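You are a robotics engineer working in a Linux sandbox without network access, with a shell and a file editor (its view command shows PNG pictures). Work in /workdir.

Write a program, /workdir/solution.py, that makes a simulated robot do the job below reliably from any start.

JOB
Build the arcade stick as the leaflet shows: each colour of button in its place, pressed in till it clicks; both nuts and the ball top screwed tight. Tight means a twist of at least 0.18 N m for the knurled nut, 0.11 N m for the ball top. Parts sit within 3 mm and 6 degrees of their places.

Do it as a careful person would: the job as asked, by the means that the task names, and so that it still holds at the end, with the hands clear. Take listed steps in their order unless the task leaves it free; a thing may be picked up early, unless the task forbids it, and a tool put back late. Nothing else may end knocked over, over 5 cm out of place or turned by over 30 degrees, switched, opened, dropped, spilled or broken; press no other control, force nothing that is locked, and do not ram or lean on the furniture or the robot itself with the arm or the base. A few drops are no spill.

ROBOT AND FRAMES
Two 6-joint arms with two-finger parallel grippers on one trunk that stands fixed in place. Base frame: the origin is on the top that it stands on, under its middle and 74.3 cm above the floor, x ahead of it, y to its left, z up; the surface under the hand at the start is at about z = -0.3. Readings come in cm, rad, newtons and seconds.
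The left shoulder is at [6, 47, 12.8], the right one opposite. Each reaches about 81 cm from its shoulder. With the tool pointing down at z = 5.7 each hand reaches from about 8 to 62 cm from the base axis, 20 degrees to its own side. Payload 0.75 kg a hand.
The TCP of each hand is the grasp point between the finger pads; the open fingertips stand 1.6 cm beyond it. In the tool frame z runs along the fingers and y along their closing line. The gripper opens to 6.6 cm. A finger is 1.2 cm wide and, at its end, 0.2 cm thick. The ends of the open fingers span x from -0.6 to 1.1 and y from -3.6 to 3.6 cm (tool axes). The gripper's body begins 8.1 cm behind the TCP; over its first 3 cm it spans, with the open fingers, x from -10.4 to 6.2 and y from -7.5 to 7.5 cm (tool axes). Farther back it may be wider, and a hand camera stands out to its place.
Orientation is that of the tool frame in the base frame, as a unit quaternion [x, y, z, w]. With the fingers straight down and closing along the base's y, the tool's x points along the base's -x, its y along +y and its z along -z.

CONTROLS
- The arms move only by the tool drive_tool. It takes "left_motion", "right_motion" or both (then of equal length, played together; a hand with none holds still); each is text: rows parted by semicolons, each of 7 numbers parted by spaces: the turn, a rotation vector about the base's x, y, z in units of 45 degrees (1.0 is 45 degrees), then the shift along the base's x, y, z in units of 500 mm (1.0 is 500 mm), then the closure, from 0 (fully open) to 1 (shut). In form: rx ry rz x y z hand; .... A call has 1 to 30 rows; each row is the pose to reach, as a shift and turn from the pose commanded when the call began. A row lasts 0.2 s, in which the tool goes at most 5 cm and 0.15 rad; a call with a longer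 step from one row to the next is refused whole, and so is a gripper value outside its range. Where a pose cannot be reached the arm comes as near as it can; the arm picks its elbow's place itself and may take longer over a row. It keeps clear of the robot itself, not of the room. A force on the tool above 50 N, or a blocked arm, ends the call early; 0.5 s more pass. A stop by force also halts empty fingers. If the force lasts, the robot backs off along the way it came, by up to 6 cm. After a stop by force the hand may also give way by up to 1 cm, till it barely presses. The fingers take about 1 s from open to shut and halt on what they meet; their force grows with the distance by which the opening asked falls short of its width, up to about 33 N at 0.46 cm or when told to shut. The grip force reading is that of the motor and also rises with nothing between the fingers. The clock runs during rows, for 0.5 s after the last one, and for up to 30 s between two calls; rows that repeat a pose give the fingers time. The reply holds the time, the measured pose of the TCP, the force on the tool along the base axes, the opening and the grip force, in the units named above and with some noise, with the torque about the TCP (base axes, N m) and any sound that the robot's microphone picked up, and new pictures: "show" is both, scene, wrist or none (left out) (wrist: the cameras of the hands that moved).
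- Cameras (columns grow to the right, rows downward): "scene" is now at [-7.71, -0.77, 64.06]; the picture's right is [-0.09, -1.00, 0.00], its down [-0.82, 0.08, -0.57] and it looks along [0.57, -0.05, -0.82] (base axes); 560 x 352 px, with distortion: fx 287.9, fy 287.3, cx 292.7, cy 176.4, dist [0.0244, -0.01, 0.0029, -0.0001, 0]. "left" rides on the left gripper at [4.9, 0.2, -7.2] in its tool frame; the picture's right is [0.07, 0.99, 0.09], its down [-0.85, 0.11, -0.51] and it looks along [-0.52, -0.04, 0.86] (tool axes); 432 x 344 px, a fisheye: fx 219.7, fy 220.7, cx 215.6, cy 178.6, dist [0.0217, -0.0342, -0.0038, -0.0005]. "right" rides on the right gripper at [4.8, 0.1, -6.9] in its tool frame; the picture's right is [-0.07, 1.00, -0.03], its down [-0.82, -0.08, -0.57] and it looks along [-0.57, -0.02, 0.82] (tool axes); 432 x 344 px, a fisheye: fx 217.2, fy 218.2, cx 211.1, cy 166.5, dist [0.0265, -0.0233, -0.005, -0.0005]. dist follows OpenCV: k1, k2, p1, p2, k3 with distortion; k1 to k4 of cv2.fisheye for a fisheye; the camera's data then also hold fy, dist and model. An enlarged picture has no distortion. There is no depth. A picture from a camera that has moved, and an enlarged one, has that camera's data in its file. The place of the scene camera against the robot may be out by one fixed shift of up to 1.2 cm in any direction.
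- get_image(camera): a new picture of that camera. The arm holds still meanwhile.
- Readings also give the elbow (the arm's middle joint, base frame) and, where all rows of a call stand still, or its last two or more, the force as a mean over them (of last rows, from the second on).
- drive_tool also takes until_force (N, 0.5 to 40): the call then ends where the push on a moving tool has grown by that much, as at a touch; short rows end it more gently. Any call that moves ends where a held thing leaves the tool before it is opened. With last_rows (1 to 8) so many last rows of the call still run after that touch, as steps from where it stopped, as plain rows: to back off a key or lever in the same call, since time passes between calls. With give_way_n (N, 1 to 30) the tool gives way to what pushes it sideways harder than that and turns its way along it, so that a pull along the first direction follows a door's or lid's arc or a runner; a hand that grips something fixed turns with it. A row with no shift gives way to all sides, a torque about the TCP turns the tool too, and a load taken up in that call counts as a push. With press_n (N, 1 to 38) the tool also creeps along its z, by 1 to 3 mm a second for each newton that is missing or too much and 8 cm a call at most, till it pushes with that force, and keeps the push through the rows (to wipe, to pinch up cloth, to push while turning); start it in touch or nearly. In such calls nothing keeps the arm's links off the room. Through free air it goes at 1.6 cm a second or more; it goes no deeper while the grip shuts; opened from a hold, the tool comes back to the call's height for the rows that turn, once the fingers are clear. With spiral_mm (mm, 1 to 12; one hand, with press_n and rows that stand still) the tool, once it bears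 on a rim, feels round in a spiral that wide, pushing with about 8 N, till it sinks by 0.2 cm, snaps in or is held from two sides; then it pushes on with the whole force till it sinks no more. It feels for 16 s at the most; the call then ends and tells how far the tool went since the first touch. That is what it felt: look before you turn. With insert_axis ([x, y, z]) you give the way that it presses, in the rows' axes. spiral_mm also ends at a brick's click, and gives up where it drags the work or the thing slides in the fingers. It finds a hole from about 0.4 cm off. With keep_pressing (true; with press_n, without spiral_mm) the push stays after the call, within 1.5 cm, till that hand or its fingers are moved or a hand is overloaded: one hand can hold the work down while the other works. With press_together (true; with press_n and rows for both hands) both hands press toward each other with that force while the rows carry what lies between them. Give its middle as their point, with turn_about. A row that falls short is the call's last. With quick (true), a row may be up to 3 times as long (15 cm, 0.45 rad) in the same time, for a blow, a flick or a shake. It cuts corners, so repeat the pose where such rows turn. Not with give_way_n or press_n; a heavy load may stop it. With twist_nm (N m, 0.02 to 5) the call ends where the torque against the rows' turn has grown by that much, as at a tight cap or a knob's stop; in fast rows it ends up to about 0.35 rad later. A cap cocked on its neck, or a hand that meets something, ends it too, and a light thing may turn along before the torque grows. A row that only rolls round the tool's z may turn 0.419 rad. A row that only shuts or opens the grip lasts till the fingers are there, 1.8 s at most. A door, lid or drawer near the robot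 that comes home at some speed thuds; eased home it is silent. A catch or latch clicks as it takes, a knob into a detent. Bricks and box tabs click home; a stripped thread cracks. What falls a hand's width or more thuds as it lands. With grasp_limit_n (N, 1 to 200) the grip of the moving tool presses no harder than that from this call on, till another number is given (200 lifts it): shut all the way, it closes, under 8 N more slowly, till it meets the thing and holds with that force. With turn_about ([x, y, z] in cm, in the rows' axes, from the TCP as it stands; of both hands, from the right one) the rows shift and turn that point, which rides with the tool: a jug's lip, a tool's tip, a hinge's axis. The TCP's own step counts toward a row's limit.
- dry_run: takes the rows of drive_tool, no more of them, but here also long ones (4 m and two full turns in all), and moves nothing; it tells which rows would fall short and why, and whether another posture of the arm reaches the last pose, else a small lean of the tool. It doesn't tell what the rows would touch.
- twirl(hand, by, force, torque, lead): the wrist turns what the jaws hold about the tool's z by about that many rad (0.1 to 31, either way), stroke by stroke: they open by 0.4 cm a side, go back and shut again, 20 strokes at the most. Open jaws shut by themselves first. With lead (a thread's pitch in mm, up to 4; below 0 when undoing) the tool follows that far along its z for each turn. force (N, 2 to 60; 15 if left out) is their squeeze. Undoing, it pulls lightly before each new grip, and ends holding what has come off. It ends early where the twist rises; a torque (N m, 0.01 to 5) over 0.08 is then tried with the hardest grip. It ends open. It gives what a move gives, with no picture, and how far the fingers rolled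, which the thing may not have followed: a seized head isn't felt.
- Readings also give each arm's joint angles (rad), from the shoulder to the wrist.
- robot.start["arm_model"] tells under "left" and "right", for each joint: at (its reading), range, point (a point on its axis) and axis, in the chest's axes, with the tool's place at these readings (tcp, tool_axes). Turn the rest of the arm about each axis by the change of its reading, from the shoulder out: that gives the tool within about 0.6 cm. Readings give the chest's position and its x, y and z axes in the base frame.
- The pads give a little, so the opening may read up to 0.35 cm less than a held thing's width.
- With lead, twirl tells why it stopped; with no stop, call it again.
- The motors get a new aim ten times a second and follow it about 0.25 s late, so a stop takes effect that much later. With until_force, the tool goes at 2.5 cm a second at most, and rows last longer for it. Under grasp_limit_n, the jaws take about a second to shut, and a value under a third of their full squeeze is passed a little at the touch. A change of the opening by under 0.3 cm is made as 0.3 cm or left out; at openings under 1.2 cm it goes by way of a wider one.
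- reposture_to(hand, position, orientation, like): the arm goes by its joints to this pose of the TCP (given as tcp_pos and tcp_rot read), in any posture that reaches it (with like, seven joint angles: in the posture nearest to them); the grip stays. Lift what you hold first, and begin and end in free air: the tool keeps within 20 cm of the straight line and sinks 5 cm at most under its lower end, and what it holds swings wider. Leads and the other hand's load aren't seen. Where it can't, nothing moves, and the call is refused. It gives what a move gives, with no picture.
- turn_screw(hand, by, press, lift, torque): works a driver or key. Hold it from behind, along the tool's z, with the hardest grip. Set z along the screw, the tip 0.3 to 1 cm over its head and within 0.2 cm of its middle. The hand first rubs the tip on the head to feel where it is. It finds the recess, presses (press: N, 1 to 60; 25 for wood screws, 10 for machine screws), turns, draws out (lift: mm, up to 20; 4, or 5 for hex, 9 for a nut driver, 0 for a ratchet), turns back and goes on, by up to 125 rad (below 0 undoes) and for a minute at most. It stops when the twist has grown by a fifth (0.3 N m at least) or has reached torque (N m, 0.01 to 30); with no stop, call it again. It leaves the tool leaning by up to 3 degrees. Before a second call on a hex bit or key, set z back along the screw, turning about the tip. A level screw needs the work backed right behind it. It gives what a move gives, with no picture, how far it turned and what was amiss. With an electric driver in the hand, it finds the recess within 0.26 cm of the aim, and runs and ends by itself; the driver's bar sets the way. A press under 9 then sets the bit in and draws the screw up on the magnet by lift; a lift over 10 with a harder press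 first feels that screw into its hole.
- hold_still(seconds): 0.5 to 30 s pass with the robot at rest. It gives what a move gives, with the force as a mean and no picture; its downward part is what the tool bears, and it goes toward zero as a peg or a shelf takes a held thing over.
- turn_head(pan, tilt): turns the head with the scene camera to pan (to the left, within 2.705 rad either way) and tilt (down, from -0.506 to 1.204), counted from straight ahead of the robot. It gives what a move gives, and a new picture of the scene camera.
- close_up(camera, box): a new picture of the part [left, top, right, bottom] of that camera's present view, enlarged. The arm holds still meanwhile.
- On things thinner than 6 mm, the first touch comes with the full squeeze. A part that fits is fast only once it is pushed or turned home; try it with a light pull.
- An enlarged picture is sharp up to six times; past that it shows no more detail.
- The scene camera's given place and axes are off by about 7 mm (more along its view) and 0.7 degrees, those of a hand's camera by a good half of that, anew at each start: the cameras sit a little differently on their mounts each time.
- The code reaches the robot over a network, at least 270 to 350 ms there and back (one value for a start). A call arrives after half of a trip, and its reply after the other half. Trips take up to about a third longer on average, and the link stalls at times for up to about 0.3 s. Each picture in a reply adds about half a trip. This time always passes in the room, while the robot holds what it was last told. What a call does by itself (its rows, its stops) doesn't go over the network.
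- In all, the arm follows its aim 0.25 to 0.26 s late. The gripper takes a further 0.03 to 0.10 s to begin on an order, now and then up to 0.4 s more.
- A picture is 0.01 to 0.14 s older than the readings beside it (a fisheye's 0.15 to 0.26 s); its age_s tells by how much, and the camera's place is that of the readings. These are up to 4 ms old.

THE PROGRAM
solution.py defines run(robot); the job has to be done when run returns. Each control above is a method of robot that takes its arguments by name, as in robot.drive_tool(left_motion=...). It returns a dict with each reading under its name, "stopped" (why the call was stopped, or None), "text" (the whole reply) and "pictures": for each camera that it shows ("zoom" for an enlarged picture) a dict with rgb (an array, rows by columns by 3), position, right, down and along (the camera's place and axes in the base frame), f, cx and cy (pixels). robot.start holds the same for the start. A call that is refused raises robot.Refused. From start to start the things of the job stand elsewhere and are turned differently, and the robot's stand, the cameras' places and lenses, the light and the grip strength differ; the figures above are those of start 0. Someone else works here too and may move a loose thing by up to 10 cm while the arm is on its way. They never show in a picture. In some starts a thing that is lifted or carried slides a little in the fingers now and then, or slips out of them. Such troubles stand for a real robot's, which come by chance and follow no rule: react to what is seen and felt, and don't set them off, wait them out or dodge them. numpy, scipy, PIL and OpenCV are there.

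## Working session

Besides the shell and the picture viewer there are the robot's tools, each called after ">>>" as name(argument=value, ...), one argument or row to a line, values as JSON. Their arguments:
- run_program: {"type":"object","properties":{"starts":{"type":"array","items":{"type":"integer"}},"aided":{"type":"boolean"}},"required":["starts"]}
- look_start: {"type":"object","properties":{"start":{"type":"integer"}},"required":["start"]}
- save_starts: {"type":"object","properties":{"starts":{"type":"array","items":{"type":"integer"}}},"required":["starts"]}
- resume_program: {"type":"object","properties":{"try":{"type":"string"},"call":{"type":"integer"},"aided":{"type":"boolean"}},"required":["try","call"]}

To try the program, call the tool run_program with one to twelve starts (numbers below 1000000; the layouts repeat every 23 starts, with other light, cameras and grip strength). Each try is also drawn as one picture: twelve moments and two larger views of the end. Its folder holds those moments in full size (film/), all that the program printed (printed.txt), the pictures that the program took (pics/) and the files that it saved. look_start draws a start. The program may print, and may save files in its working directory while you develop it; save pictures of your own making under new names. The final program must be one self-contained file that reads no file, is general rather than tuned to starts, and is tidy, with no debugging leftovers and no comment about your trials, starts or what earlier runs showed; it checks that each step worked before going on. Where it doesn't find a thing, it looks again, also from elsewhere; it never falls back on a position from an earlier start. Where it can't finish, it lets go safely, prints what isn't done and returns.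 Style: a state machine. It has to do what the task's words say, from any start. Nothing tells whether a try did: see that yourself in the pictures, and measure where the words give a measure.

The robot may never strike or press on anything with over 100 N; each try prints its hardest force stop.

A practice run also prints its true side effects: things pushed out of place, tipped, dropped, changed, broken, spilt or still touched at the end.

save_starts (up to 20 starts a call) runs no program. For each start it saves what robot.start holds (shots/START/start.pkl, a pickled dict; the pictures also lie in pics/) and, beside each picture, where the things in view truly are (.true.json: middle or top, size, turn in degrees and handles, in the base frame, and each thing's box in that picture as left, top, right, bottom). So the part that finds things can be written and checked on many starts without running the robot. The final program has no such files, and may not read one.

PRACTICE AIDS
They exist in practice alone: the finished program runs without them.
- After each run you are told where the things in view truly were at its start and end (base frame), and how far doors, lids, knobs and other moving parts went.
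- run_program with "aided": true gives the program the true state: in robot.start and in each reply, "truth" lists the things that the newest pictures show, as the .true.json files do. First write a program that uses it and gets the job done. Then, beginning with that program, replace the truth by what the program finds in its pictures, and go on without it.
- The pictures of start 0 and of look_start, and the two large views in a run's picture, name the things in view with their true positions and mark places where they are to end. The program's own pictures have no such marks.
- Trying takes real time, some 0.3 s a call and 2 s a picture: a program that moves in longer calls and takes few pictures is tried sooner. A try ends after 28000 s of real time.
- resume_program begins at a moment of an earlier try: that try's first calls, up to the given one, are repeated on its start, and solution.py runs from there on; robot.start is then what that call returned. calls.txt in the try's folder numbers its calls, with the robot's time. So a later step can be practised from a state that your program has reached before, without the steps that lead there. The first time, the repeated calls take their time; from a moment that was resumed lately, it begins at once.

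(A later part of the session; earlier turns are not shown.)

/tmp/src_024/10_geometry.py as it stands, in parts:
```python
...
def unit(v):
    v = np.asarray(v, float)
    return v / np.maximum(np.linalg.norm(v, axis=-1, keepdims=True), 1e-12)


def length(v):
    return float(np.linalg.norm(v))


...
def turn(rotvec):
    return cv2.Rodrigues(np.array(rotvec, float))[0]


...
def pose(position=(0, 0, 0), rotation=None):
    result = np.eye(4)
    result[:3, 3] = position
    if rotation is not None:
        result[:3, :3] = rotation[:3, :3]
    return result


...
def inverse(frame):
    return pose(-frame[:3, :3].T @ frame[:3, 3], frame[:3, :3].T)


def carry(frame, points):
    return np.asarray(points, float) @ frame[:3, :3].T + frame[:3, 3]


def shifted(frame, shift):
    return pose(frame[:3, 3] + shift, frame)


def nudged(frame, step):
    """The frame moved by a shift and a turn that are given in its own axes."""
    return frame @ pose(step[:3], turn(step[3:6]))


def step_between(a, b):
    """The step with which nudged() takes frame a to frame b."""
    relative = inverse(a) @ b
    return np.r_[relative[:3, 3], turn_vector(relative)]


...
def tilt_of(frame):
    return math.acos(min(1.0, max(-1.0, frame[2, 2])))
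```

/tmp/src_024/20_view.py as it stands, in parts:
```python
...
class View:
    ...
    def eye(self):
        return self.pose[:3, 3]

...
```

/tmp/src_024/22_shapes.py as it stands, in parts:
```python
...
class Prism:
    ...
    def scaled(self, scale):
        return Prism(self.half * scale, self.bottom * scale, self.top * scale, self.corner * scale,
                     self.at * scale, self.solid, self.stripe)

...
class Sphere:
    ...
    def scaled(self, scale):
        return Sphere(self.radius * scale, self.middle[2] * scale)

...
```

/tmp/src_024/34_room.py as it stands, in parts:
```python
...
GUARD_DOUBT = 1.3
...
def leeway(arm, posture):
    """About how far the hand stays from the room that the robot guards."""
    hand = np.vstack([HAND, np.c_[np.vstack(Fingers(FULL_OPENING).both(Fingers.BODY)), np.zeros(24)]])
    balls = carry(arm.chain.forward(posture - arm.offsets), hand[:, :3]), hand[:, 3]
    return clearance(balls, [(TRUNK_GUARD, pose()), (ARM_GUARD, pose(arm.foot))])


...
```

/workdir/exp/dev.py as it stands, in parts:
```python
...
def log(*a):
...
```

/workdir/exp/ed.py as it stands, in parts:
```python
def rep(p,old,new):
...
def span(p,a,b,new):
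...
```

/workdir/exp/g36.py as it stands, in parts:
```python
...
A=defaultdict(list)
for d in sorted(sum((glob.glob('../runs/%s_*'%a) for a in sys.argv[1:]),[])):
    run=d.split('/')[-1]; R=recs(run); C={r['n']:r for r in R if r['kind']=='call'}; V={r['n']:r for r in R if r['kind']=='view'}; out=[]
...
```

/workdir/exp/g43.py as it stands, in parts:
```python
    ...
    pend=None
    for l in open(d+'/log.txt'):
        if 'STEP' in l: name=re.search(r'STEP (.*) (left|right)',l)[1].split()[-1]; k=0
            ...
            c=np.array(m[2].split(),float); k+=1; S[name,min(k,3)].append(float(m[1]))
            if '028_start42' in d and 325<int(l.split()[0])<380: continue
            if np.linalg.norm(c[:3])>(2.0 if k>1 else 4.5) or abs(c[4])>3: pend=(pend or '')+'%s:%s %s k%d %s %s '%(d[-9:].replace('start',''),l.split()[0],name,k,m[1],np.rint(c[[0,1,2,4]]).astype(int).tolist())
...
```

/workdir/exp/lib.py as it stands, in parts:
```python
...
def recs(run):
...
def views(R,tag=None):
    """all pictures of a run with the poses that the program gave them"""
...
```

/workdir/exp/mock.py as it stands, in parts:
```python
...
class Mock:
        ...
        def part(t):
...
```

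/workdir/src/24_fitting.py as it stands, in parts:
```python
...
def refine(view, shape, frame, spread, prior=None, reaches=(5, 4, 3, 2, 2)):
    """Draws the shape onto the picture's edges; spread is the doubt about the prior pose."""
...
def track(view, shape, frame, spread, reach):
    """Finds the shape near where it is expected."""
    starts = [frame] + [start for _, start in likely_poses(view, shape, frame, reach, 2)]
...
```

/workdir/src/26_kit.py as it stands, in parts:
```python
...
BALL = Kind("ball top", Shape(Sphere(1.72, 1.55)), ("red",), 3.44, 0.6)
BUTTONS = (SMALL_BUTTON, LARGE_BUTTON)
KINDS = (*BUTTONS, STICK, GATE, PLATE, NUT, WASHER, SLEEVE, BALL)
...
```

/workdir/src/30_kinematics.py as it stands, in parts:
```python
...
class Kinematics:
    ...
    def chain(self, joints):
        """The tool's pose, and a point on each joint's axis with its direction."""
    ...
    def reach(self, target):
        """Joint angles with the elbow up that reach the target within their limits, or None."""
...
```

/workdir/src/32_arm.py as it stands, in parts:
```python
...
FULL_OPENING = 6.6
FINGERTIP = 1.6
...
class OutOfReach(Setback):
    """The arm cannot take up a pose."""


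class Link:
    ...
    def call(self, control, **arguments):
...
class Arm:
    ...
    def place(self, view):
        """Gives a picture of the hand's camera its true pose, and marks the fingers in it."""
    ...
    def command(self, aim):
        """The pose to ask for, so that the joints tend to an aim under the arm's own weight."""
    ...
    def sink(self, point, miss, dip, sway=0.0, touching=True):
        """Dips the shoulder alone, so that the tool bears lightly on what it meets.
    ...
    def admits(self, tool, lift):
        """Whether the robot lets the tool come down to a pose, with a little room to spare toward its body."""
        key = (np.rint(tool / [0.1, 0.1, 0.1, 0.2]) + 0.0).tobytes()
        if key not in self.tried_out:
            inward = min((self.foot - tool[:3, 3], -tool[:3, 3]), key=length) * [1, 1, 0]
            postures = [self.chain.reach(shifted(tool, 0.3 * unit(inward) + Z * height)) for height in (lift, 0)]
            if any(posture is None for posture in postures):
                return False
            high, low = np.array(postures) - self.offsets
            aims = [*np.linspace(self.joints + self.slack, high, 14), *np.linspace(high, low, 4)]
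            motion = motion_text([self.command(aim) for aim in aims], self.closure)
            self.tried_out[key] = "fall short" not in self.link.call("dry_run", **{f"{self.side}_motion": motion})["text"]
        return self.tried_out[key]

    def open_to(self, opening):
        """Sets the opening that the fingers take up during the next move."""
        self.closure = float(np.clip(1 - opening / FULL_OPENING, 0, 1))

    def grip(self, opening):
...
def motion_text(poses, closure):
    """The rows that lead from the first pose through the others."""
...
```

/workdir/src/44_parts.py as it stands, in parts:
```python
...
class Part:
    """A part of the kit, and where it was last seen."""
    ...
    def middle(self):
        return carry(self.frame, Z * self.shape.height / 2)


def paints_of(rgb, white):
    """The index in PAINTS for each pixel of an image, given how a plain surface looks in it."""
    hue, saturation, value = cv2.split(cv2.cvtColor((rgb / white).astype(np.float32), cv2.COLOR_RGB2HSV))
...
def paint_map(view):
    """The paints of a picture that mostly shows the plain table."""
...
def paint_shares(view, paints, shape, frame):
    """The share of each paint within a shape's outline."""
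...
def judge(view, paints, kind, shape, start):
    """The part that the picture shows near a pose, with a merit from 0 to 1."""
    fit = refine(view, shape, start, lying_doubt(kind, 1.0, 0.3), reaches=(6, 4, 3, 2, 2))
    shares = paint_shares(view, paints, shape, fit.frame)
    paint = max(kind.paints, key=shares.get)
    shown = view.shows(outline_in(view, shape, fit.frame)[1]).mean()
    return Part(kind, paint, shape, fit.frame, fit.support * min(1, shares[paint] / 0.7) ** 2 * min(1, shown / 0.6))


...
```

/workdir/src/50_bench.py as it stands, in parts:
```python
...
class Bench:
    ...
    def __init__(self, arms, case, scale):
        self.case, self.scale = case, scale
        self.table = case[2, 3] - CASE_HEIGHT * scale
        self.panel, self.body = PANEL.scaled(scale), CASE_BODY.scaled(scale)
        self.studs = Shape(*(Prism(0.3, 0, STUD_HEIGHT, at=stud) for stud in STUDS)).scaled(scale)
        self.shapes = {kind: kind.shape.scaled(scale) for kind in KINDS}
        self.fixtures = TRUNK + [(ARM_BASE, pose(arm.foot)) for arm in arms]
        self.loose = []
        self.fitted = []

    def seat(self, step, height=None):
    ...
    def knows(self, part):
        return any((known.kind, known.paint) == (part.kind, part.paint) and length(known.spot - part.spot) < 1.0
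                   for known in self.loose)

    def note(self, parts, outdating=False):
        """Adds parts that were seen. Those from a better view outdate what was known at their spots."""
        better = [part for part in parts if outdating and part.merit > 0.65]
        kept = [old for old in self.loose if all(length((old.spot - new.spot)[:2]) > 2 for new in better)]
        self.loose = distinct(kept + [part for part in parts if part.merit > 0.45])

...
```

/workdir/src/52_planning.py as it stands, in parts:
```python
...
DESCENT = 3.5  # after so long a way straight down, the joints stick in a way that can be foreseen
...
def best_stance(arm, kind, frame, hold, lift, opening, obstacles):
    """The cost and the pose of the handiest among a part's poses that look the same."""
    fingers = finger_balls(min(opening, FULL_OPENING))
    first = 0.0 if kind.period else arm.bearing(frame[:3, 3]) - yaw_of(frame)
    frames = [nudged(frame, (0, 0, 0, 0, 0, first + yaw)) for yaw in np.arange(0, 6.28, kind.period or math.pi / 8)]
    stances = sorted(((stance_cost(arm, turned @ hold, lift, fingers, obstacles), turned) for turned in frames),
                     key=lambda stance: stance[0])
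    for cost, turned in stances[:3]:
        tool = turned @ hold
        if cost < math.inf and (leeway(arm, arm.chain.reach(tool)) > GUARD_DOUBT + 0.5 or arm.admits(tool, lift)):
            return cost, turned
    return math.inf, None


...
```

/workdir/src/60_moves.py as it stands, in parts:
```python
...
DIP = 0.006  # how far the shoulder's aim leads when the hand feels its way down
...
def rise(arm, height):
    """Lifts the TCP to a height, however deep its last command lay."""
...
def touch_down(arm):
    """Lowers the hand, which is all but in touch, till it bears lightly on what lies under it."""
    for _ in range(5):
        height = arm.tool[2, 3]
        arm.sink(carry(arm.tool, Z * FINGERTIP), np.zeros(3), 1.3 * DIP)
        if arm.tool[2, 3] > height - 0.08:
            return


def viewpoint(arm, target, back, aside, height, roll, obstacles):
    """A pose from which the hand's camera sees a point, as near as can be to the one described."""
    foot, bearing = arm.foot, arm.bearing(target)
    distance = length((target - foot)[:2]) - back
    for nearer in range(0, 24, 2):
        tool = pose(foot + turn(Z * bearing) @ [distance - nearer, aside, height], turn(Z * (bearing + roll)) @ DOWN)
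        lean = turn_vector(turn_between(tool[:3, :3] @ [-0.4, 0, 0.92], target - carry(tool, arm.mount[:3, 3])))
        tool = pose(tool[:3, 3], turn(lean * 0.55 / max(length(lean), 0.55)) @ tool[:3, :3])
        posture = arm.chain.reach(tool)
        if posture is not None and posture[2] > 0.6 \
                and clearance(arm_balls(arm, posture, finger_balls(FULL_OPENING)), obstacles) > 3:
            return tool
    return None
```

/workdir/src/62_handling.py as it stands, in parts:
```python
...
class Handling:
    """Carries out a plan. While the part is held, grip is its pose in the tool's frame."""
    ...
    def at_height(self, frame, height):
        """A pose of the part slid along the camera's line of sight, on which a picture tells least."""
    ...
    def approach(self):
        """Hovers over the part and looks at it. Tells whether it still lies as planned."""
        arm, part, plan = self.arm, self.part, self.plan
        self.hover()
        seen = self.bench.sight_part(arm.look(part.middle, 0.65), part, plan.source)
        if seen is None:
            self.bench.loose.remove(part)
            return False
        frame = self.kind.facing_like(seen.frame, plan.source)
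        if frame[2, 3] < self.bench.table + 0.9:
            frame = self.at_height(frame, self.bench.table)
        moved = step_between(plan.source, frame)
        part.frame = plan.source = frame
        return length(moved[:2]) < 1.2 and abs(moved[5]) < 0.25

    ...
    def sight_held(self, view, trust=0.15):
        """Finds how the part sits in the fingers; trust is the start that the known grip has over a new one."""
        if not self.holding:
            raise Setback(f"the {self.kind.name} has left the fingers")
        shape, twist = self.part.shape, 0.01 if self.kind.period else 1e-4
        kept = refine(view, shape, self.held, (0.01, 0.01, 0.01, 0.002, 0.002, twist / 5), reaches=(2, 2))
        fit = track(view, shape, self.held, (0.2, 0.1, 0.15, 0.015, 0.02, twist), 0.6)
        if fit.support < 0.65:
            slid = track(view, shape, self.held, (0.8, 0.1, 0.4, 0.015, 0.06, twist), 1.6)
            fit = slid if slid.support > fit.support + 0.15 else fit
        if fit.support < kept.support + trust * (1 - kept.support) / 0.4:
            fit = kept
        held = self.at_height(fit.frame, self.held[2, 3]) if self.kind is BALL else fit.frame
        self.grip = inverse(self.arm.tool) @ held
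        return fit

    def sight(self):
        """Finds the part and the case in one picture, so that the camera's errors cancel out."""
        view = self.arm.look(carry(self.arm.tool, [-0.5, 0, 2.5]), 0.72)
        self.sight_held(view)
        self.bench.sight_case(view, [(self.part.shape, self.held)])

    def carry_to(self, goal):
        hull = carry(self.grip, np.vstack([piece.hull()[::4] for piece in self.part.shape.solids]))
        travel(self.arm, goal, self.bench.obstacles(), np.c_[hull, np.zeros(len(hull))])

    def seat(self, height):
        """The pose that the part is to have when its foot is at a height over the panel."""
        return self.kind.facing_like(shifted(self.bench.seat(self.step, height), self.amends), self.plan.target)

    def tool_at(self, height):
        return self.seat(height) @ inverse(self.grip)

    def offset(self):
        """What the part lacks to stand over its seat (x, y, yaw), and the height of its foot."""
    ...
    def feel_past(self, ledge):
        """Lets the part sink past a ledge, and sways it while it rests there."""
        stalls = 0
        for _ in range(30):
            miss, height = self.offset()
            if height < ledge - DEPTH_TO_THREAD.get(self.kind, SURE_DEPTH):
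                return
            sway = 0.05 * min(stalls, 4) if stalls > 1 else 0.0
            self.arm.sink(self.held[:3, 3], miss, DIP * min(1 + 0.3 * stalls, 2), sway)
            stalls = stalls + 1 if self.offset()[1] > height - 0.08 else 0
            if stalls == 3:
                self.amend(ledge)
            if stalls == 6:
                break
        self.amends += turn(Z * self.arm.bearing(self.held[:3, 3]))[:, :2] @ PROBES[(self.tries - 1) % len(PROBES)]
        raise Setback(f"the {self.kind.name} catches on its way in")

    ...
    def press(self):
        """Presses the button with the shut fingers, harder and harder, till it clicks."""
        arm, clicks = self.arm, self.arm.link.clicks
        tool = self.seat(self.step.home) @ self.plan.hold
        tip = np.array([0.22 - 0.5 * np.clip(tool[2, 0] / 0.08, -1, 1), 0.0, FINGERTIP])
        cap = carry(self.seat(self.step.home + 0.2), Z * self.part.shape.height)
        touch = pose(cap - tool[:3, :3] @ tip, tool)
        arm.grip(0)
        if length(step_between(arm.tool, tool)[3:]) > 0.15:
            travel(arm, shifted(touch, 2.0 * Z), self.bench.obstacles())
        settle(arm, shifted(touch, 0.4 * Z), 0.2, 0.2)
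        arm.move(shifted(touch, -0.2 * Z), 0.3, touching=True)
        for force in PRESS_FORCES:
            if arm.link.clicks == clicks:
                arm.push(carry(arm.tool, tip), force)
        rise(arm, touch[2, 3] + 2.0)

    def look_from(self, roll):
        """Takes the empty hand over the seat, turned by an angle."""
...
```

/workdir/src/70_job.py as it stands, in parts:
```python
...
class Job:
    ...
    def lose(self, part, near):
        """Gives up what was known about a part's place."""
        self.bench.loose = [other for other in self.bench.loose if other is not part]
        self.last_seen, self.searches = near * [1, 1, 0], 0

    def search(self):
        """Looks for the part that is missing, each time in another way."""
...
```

```bash
cd /workdir/exp && cat > _e.py <<'EOF'
from ed import *
rep('src/44_parts.py','''    return Part(kind, paint, shape, fit.frame, fit.support * min(1, shares[paint] / 0.7) ** 2 * min(1, shown / 0.6))''','''    support = min(fit.support, fit.least_support / 0.85)
    return Part(kind, paint, shape, fit.frame, support * min(1, shares[paint] / 0.7) ** 2 * min(1, shown / 0.6))''')
rep('src/50_bench.py','''        self.loose = []
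        self.fitted = []
''','''        self.loose, self.fitted, self.missed = [], [], []
''')
rep('src/50_bench.py','''        return any((known.kind, known.paint) == (part.kind, part.paint) and length(known.spot - part.spot) < 1.0
                   for known in self.loose)
''','''        return any(part.same_as(known) for known in self.loose)

    def forget(self, part):
        """Gives up a part's place. What is seen there again counts for less."""
        self.loose = [other for other in self.loose if other is not part]
        self.missed.append(part)
''')
rep('src/50_bench.py','''        better = [part''','''        for part in parts:
            part.merit *= 0.85 ** sum(part.same_as(other) for other in self.missed)
        better = [part''')
rep('src/44_parts.py','''        return carry(self.frame, Z * self.shape.height / 2)
''','''        return carry(self.frame, Z * self.shape.height / 2)

    def same_as(self, other):
        return (self.kind, self.paint) == (other.kind, other.paint) and length(self.spot - other.spot) < 1.0
''')
rep('src/62_handling.py','''            self.bench.loose.remove(part)
            return False''','''            self.bench.forget(part)
            return False''')
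rep('src/70_job.py','''        self.bench.loose = [other for other in self.bench.loose if other is not part]
''','''        self.bench.forget(part)
''')
# guard check with open fingers and the whole descent
span('src/32_arm.py','''        """Whether the robot lets''','''    def open_to''','''        """Whether the robot lets the open hand come down to a pose, with a little room to spare toward its body."""
        key = (np.rint(tool / [0.1, 0.1, 0.1, 0.2]) + 0.0).tobytes()
        if key not in self.tried_out:
            inward = 0.3 * unit(min((self.foot - tool[:3, 3], -tool[:3, 3]), key=length) * [1, 1, 0])
            postures = [self.chain.reach(shifted(tool, inward + Z * height)) for height in np.linspace(lift, 0, 8)]
            if any(posture is None for posture in postures):
                return False
            descent = np.array(postures) - self.offsets
            aims = [*np.linspace(self.joints + self.slack, descent[0], 12), *descent[1:]]
            motion = {f"{self.side}_motion": motion_text([self.command(aim) for aim in aims], 0.0)}
            self.tried_out[key] = "fall short" not in self.link.call("dry_run", **motion)["text"]
        return self.tried_out[key]

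''')
rep('src/52_planning.py','''        tool = turned @ hold
        if cost < math.inf and (leeway(arm, arm.chain.reach(tool)) > GUARD_DOUBT + 0.5 or arm.admits(tool, lift)):
''','''        if cost == math.inf:
            break
        tool = turned @ hold
        if leeway(arm, arm.chain.reach(tool)) > GUARD_DOUBT + 1.0 or arm.admits(tool, lift + DESCENT):
''')
rep('src/62_handling.py','''        rise(arm, touch[2, 3] + 2.0)
''','''        rise(arm, touch[2, 3] + 2.0)
        arm.grip(FULL_OPENING)
''')
span('src/60_moves.py','''    for _ in range(5):
        height = arm.tool[2, 3]''','''def viewpoint''','''    stalls = 0
    for _ in range(7):
        height = arm.tool[2, 3]
        arm.sink(carry(arm.tool, Z * FINGERTIP), np.zeros(3), DIP * (1.3 + 0.8 * stalls))
        stalls = stalls + 1 if arm.tool[2, 3] > height - 0.08 else 0
        if stalls == 2:
            return


''')
span('src/62_handling.py','''        if fit.support < 0.65:''','''    def sight(self):''','''        if fit.support < kept.support + trust * (1 - kept.support) / 0.4:
            fit = kept
        if fit.support < 0.55:
            fit = self.search_held(view, fit, (0.8, 0.15, 0.4, 0.1, 0.1, twist))
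        held = self.at_height(fit.frame, self.held[2, 3]) if self.kind is BALL else fit.frame
        self.grip = inverse(self.arm.tool) @ held
        if tilt_of(self.plan.hold @ self.grip) > 0.25:
            raise Unhandy(f"the {self.kind.name} has tipped in the fingers")
        return fit

    def search_held(self, view, fit, spread):
        """A fit where the part may have slid or tipped to, if that is much better than the one given."""
        shape, paints = self.part.shape, paint_map(view)

        def merit(other):
            return other.support * paint_shares(view, paints, shape, other.frame)[self.part.paint]

        middle = pose(Z * 0.7 * shape.height)
        tips = [0.5 * turn(Z * way) @ X for way in np.arange(8) * math.pi / 4] if self.kind in BUTTONS else []
        starts = [self.held] + [self.held @ middle @ pose(rotation=turn(tip)) @ inverse(middle) for tip in tips]
        best = max((track(view, shape, start, spread, 1.6) for start in starts), key=merit)
        return best if merit(best) > merit(fit) + 0.15 else fit

''')
import subprocess; subprocess.run("sed -i 's/OutOfReach/Unhandy/' ../src/*.py",shell=True)
rep('src/32_arm.py','"""The arm cannot take up a pose."""','"""A step cannot be done with this arm or with this grip."""')
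EOF
python3 _e.py; cat > g45.py <<'EOF'
"""replay sight_held on poor pictures"""
from lib import *
import time
class A: pass
for d in sorted(sum([glob.glob('../runs/%s_*'%a) for a in sys.argv[1:]],[])):
    run=d.split('/')[-1]; R=recs(run); H={r['n']:r for r in R if r['kind']=='fit' and r['what']=='held'}; sc=[r['scale'] for r in R if r['kind']=='cal'][0]; C={r['n']:r for r in R if r['kind']=='call'}; g0=None
    for l in open(d+'/log.txt'):
        if ' STEP ' in l: paint=l.split()[3].replace('white','plain')
        m=re.search(r'^ *(\d+).* held (\S+) \[(.*?)\]',l)
        if not m: continue
        n=int(m[1]); c=np.array(m[3].split(),float); odd=run=='028_start42' and 328<n<375
        if float(m[2])>.58 and length(c[:3])<6 and not odd: continue
        kind=[k for k in KINDS if k.name==H[n]['name']][0]; v=views([r for r in R if r['n']==n])[0]
        h=Handling.__new__(Handling); h.arm=A(); h.arm.tool=v.tool; h.arm.closure=1; h.arm.opening=9; h.arm.mount=inverse(v.tool)@v.pose; h.kind=kind; h.width=1
        h.part=Part(kind,paint if kind in BUTTONS else kind.paints[0],kind.shape.scaled(sc),None); g=inverse(v.tool)@H[n]['frame']@inverse(nudged(np.eye(4),c/[10,10,10,57,57,57]))
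        if odd: g=g0=g if g0 is None else g0
        h.grip=g; h.plan=A(); h.plan.hold=inverse(g); t=time.time()
        try: h.sight_held(v)
        except Unhandy: pass
        s=step_between(g,h.grip)*[10,10,10,57,57,57]
        if length(s)>4 or odd or length(c[:3])>6:
            T=[t for t in C[n]['truth'] if t['name'][-4:]==kind.name[-4:] and length((t['centre']-v.tool[:3,3])[:2])<2]
            print(run,n,kind.name,m[2],s.round(),'sup %.2f tilt %.0f'%(refine(v,h.part.shape,h.held,[.01]*6,reaches=(2,)).support,57*tilt_of(h.held)),[(x['tilt'],(x['centre']-carry(h.held,Z*h.part.shape.height/2)).round(1)) for x in T],'%.1fs'%(time.time()-t))
EOF
python3 g45.py 025 028
```

```text
025_start0 125 small button 0.52 [-1.  0. -1.  1.  5.  0.] sup 0.73 tilt 5 [] 0.4s
025_start0 127 small button 0.57 [-1.  0. -2.  1.  4.  0.] sup 0.64 tilt 4 [] 0.4s
025_start12 105 small button 0.58 [-2. -0.  1. -0.  4. -0.] sup 0.64 tilt 4 [] 0.4s
025_start14 116 small button 0.47 [-0. -0. -3.  0.  6.  0.] sup 0.59 tilt 6 [] 0.4s
025_start14 141 small button 0.67 [ 3. -0. -4.  1.  0.  0.] sup 0.68 tilt 0 [] 0.1s
025_start14 145 small button 0.53 [-2. -0. -0.  0.  7.  0.] sup 0.62 tilt 6 [] 0.4s
025_start14 204 large button 0.57 [-2. -0.  2.  0.  4.  0.] sup 0.67 tilt 4 [(3, array([-0.4, -0.3,  0.2]))] 0.1s
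025_start14 206 large button 0.58 [-2. -0.  2.  1.  3. -0.] sup 0.64 tilt 4 [(3, array([-0.5, -0.3,  0.2]))] 0.1s
025_start14 246 large button 0.58 [-2. -0.  2.  0.  4. -0.] sup 0.63 tilt 3 [(38, array([-0.9, -0. , -3. ])), (1, array([-0.4, -0.3,  0.2]))] 0.4s
025_start14 253 large button 0.57 [-3. -0.  4.  1.  2. -0.] sup 0.56 tilt 1 [(39, array([-1. , -0. , -3.1])), (9, array([-0.5, -0.2,  0.2]))] 0.1s
025_start14 259 large button 0.31 [-1.  1.  3.  2.  2. -0.] sup 0.57 tilt 1 [(38, array([-0.8, -0.1, -3.2])), (8, array([-0.4, -0.2,  0.1]))] 0.4s
025_start14 265 large button 0.23 [-6.  1.  5.  3. 19. -1.] sup 0.66 tilt 19 [(38, array([-0.6, -0.3, -3.2])), (17, array([-0.5, -0.2,  0.1]))] 0.4s
025_start14 272 large button 0.08 [-21.  -1.  10.  -1.  26.   0.] sup 0.37 tilt 25 [(37, array([-0.3,  1.1, -3.3])), (28, array([-0.2,  1.1,  0. ]))] 0.4s
025_start14 301 large button 0.36 [-6.  0.  4.  1.  7.  0.] sup 0.51 tilt 6 [(37, array([-0.4,  0.2, -3.2])), (14, array([-0.3, -0.2,  0.1]))] 0.4s
025_start15 100 small button 0.52 [-2.  0.  0.  2.  4. -0.] sup 0.67 tilt 5 [] 0.4s
025_start15 102 small button 0.54 [ -1.  -1.  -3.  -1. -18.  -0.] sup 0.71 tilt 18 [] 0.4s
025_start15 128 small button 0.57 [-1.  0.  0.  1.  4.  0.] sup 0.53 tilt 4 [] 0.4s
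025_start15 130 small button 0.54 [-2.  0.  0.  0.  6. -0.] sup 0.61 tilt 5 [] 0.4s
025_start15 156 large button 0.57 [-1. -0.  0.  0.  4. -0.] sup 0.55 tilt 3 [] 0.4s
025_start15 184 large button 0.57 [-2.  0.  2. -1.  3. -0.] sup 0.61 tilt 3 [(1, array([-0.1, -0.1,  0. ]))] 0.1s
025_start15 186 large button 0.55 [-2.  0.  2.  0.  4.  0.] sup 0.60 tilt 4 [(2, array([-0. , -0.1, -0. ]))] 0.4s
025_start15 239 large button 0.53 [-1. -0. -1. -1.  5. -0.] sup 0.67 tilt 4 [(0, array([ 0. , -0.1,  0.1]))] 0.4s
025_start15 328 large button 0.51 [-2.  0.  1. -1.  5. -0.] sup 0.62 tilt 5 [(1, array([-0. , -0.1,  0. ]))] 0.4s
025_start15 356 large button 0.51 [-2. -0.  0.  0.  5.  0.] sup 0.58 tilt 5 [(2, array([-0. , -0.2,  0.1]))] 0.4s
025_start17 300 large button 0.57 [-1.  1.  1.  2.  3. -0.] sup 0.75 tilt 3 [(1, array([-0. , -0.1,  0.2]))] 0.4s
025_start18 90 small button 0.56 [-2.  0.  1.  1.  6. -0.] sup 0.58 tilt 6 [] 0.4s
025_start18 97 small button 0.55 [-2.  0.  1.  0.  6.  0.] sup 0.61 tilt 6 [] 0.4s
025_start18 129 small button 0.57 [-1.  0. -0.  1.  4. -0.] sup 0.63 tilt 4 [] 0.4s
025_start18 131 small button 0.51 [-2.  0. -0.  1.  5. -0.] sup 0.62 tilt 5 [] 0.4s
025_start18 154 large button 0.52 [-3.  0.  2. -0.  4.  0.] sup 0.58 tilt 4 [(0, array([-0. , -0. ,  0.3]))] 0.4s
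025_start18 158 large button 0.44 [-3. -0.  2.  0.  4. -0.] sup 0.53 tilt 5 [(1, array([0. , 0. , 0.2]))] 0.4s
025_start18 186 large button 0.58 [-2.  0.  3.  0.  2. -0.] sup 0.65 tilt 2 [(1, array([0.1, 0.1, 0.1]))] 0.4s
025_start18 338 large button 0.57 [-4.  0.  3. -0.  1. -0.] sup 0.63 tilt 1 [(1, array([ 0.1,  0. , -0. ]))] 0.1s
025_start18 340 large button 0.50 [-3.  0.  1. -0.  3.  0.] sup 0.64 tilt 3 [(1, array([0.1, 0. , 0.1]))] 0.4s
025_start19 130 small button 0.57 [-3. -0.  3.  0.  1. -0.] sup 0.55 tilt 2 [] 0.1s
025_start19 254 large button 0.51 [-2. -0.  2.  0.  3.  0.] sup 0.68 tilt 3 [(1, array([0.2, 0. , 0.3]))] 0.1s
025_start19 257 large button 0.58 [-2. -0.  2.  0.  3. -0.] sup 0.67 tilt 3 [(1, array([0.3, 0. , 0.2]))] 0.1s
025_start19 325 large button 0.58 [-4.  0.  2.  1.  3.  0.] sup 0.73 tilt 3 [(3, array([0.4, 0. , 0.1]))] 0.1s
028_start23 352 large button 0.81 [-0.  0. -0. -0. -0. -0.] sup 0.72 tilt 0 [(1, array([-0.1,  0.3,  0. ]))] 0.1s
028_start23 382 large button 0.45 [ 11.   8.   2.  19. -22.  -1.] sup 0.61 tilt 30 [(1, array([-0.3, -0. , -0.7]))] 0.4s
028_start23 384 large button 0.49 [-2.  0.  3.  1.  0. -0.] sup 0.77 tilt 2 [(1, array([ 0.4, -0.4, -1. ]))] 0.4s
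028_start25 222 large button 0.55 [-1.  0. -5.  1. -0.  0.] sup 0.65 tilt 1 [(2, array([-0.1, -0.4, -0.2]))] 0.1s
028_start42 329 large button 0.38 [ -2.  -8.  -0. -27.   3.  -1.] sup 0.54 tilt 26 [(27, array([ 0.4, -0.1, -0.3]))] 0.4s
028_start42 331 large button 0.40 [  0.  -9.  -4. -29.   2.  -0.] sup 0.71 tilt 29 [(28, array([0.4, 0. , 0.1]))] 0.4s
028_start42 335 large button 0.66 [  0.  -8.  -5. -28.   2.  -1.] sup 0.76 tilt 28 [(28, array([0.3, 0. , 0.1]))] 0.4s
028_start42 345 large button 0.20 [ -3.  -8.   1. -27.   5.  -1.] sup 0.56 tilt 31 [(31, array([ 0.3, -0.1, -0.5]))] 0.4s
028_start42 347 large button 0.71 [ -1.  -9.  -5. -29.   7.  -2.] sup 0.76 tilt 33 [(31, array([0.3, 0.1, 0.1]))] 0.4s
028_start42 356 large button 0.32 [-3. -4. -2. -2. -4.  0.] sup 0.41 tilt 4 [(35, array([ 0.6, -0.1, -0.4]))] 0.4s
028_start42 358 large button 0.67 [ -0.  -8.   3. -15. -17.   0.] sup 0.44 tilt 18 [(34, array([ 0.7, -0. , -0.8]))] 0.4s
028_start42 371 large button 0.29 [ -6.  -7.   5. -25.   3.  -1.] sup 0.46 tilt 27 [(34, array([ 0.4, -0.3, -1. ]))] 0.4s
028_start42 373 large button 0.62 [ -8.  -8.   2. -22.  22.  -0.] sup 0.42 tilt 37 [(34, array([ 0.5, -0. , -0.5]))] 0.4s
028_start42 435 large button 0.47 [ 3.  0. -2.  1. -2.  0.] sup 0.50 tilt 2 [(0, array([ 0.1, -0.1,  0.4]))] 0.4s
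028_start42 796 knurled nut 0.92 [ 0.  0.  0. -0.  0.  0.] sup 0.86 tilt 0 [(0, array([ 0.3, -0.1,  0.1]))] 0.1s
```

```bash
cd /workdir; wc -l src/*.py; cat build.sh
```

```text
    13 src/00_head.py
    80 src/10_geometry.py
   120 src/20_view.py
   163 src/22_shapes.py
   110 src/24_fitting.py
   105 src/26_kit.py
    72 src/30_kinematics.py
   266 src/32_arm.py
    35 src/33_head.py
    59 src/34_room.py
    83 src/40_calibration.py
    50 src/42_case.py
    67 src/43_leaflet.py
   109 src/44_parts.py
   103 src/50_bench.py
   202 src/52_planning.py
    67 src/60_moves.py
   273 src/62_handling.py
    73 src/64_screwing.py
   360 src/70_job.py
  2410 total
#!/bin/bash
# usage: build.sh [extra files appended]
cd /workdir; python3 - "$@" <<'PY'
import glob,sys
parts=[open(f).read().strip('\n') for f in sorted(glob.glob('src/*.py'))+sys.argv[1:]]
open('solution.py','w').write('\n\n\n'.join(parts)+'\n')
compile(open('solution.py').read(),'solution.py','exec')
PY
```

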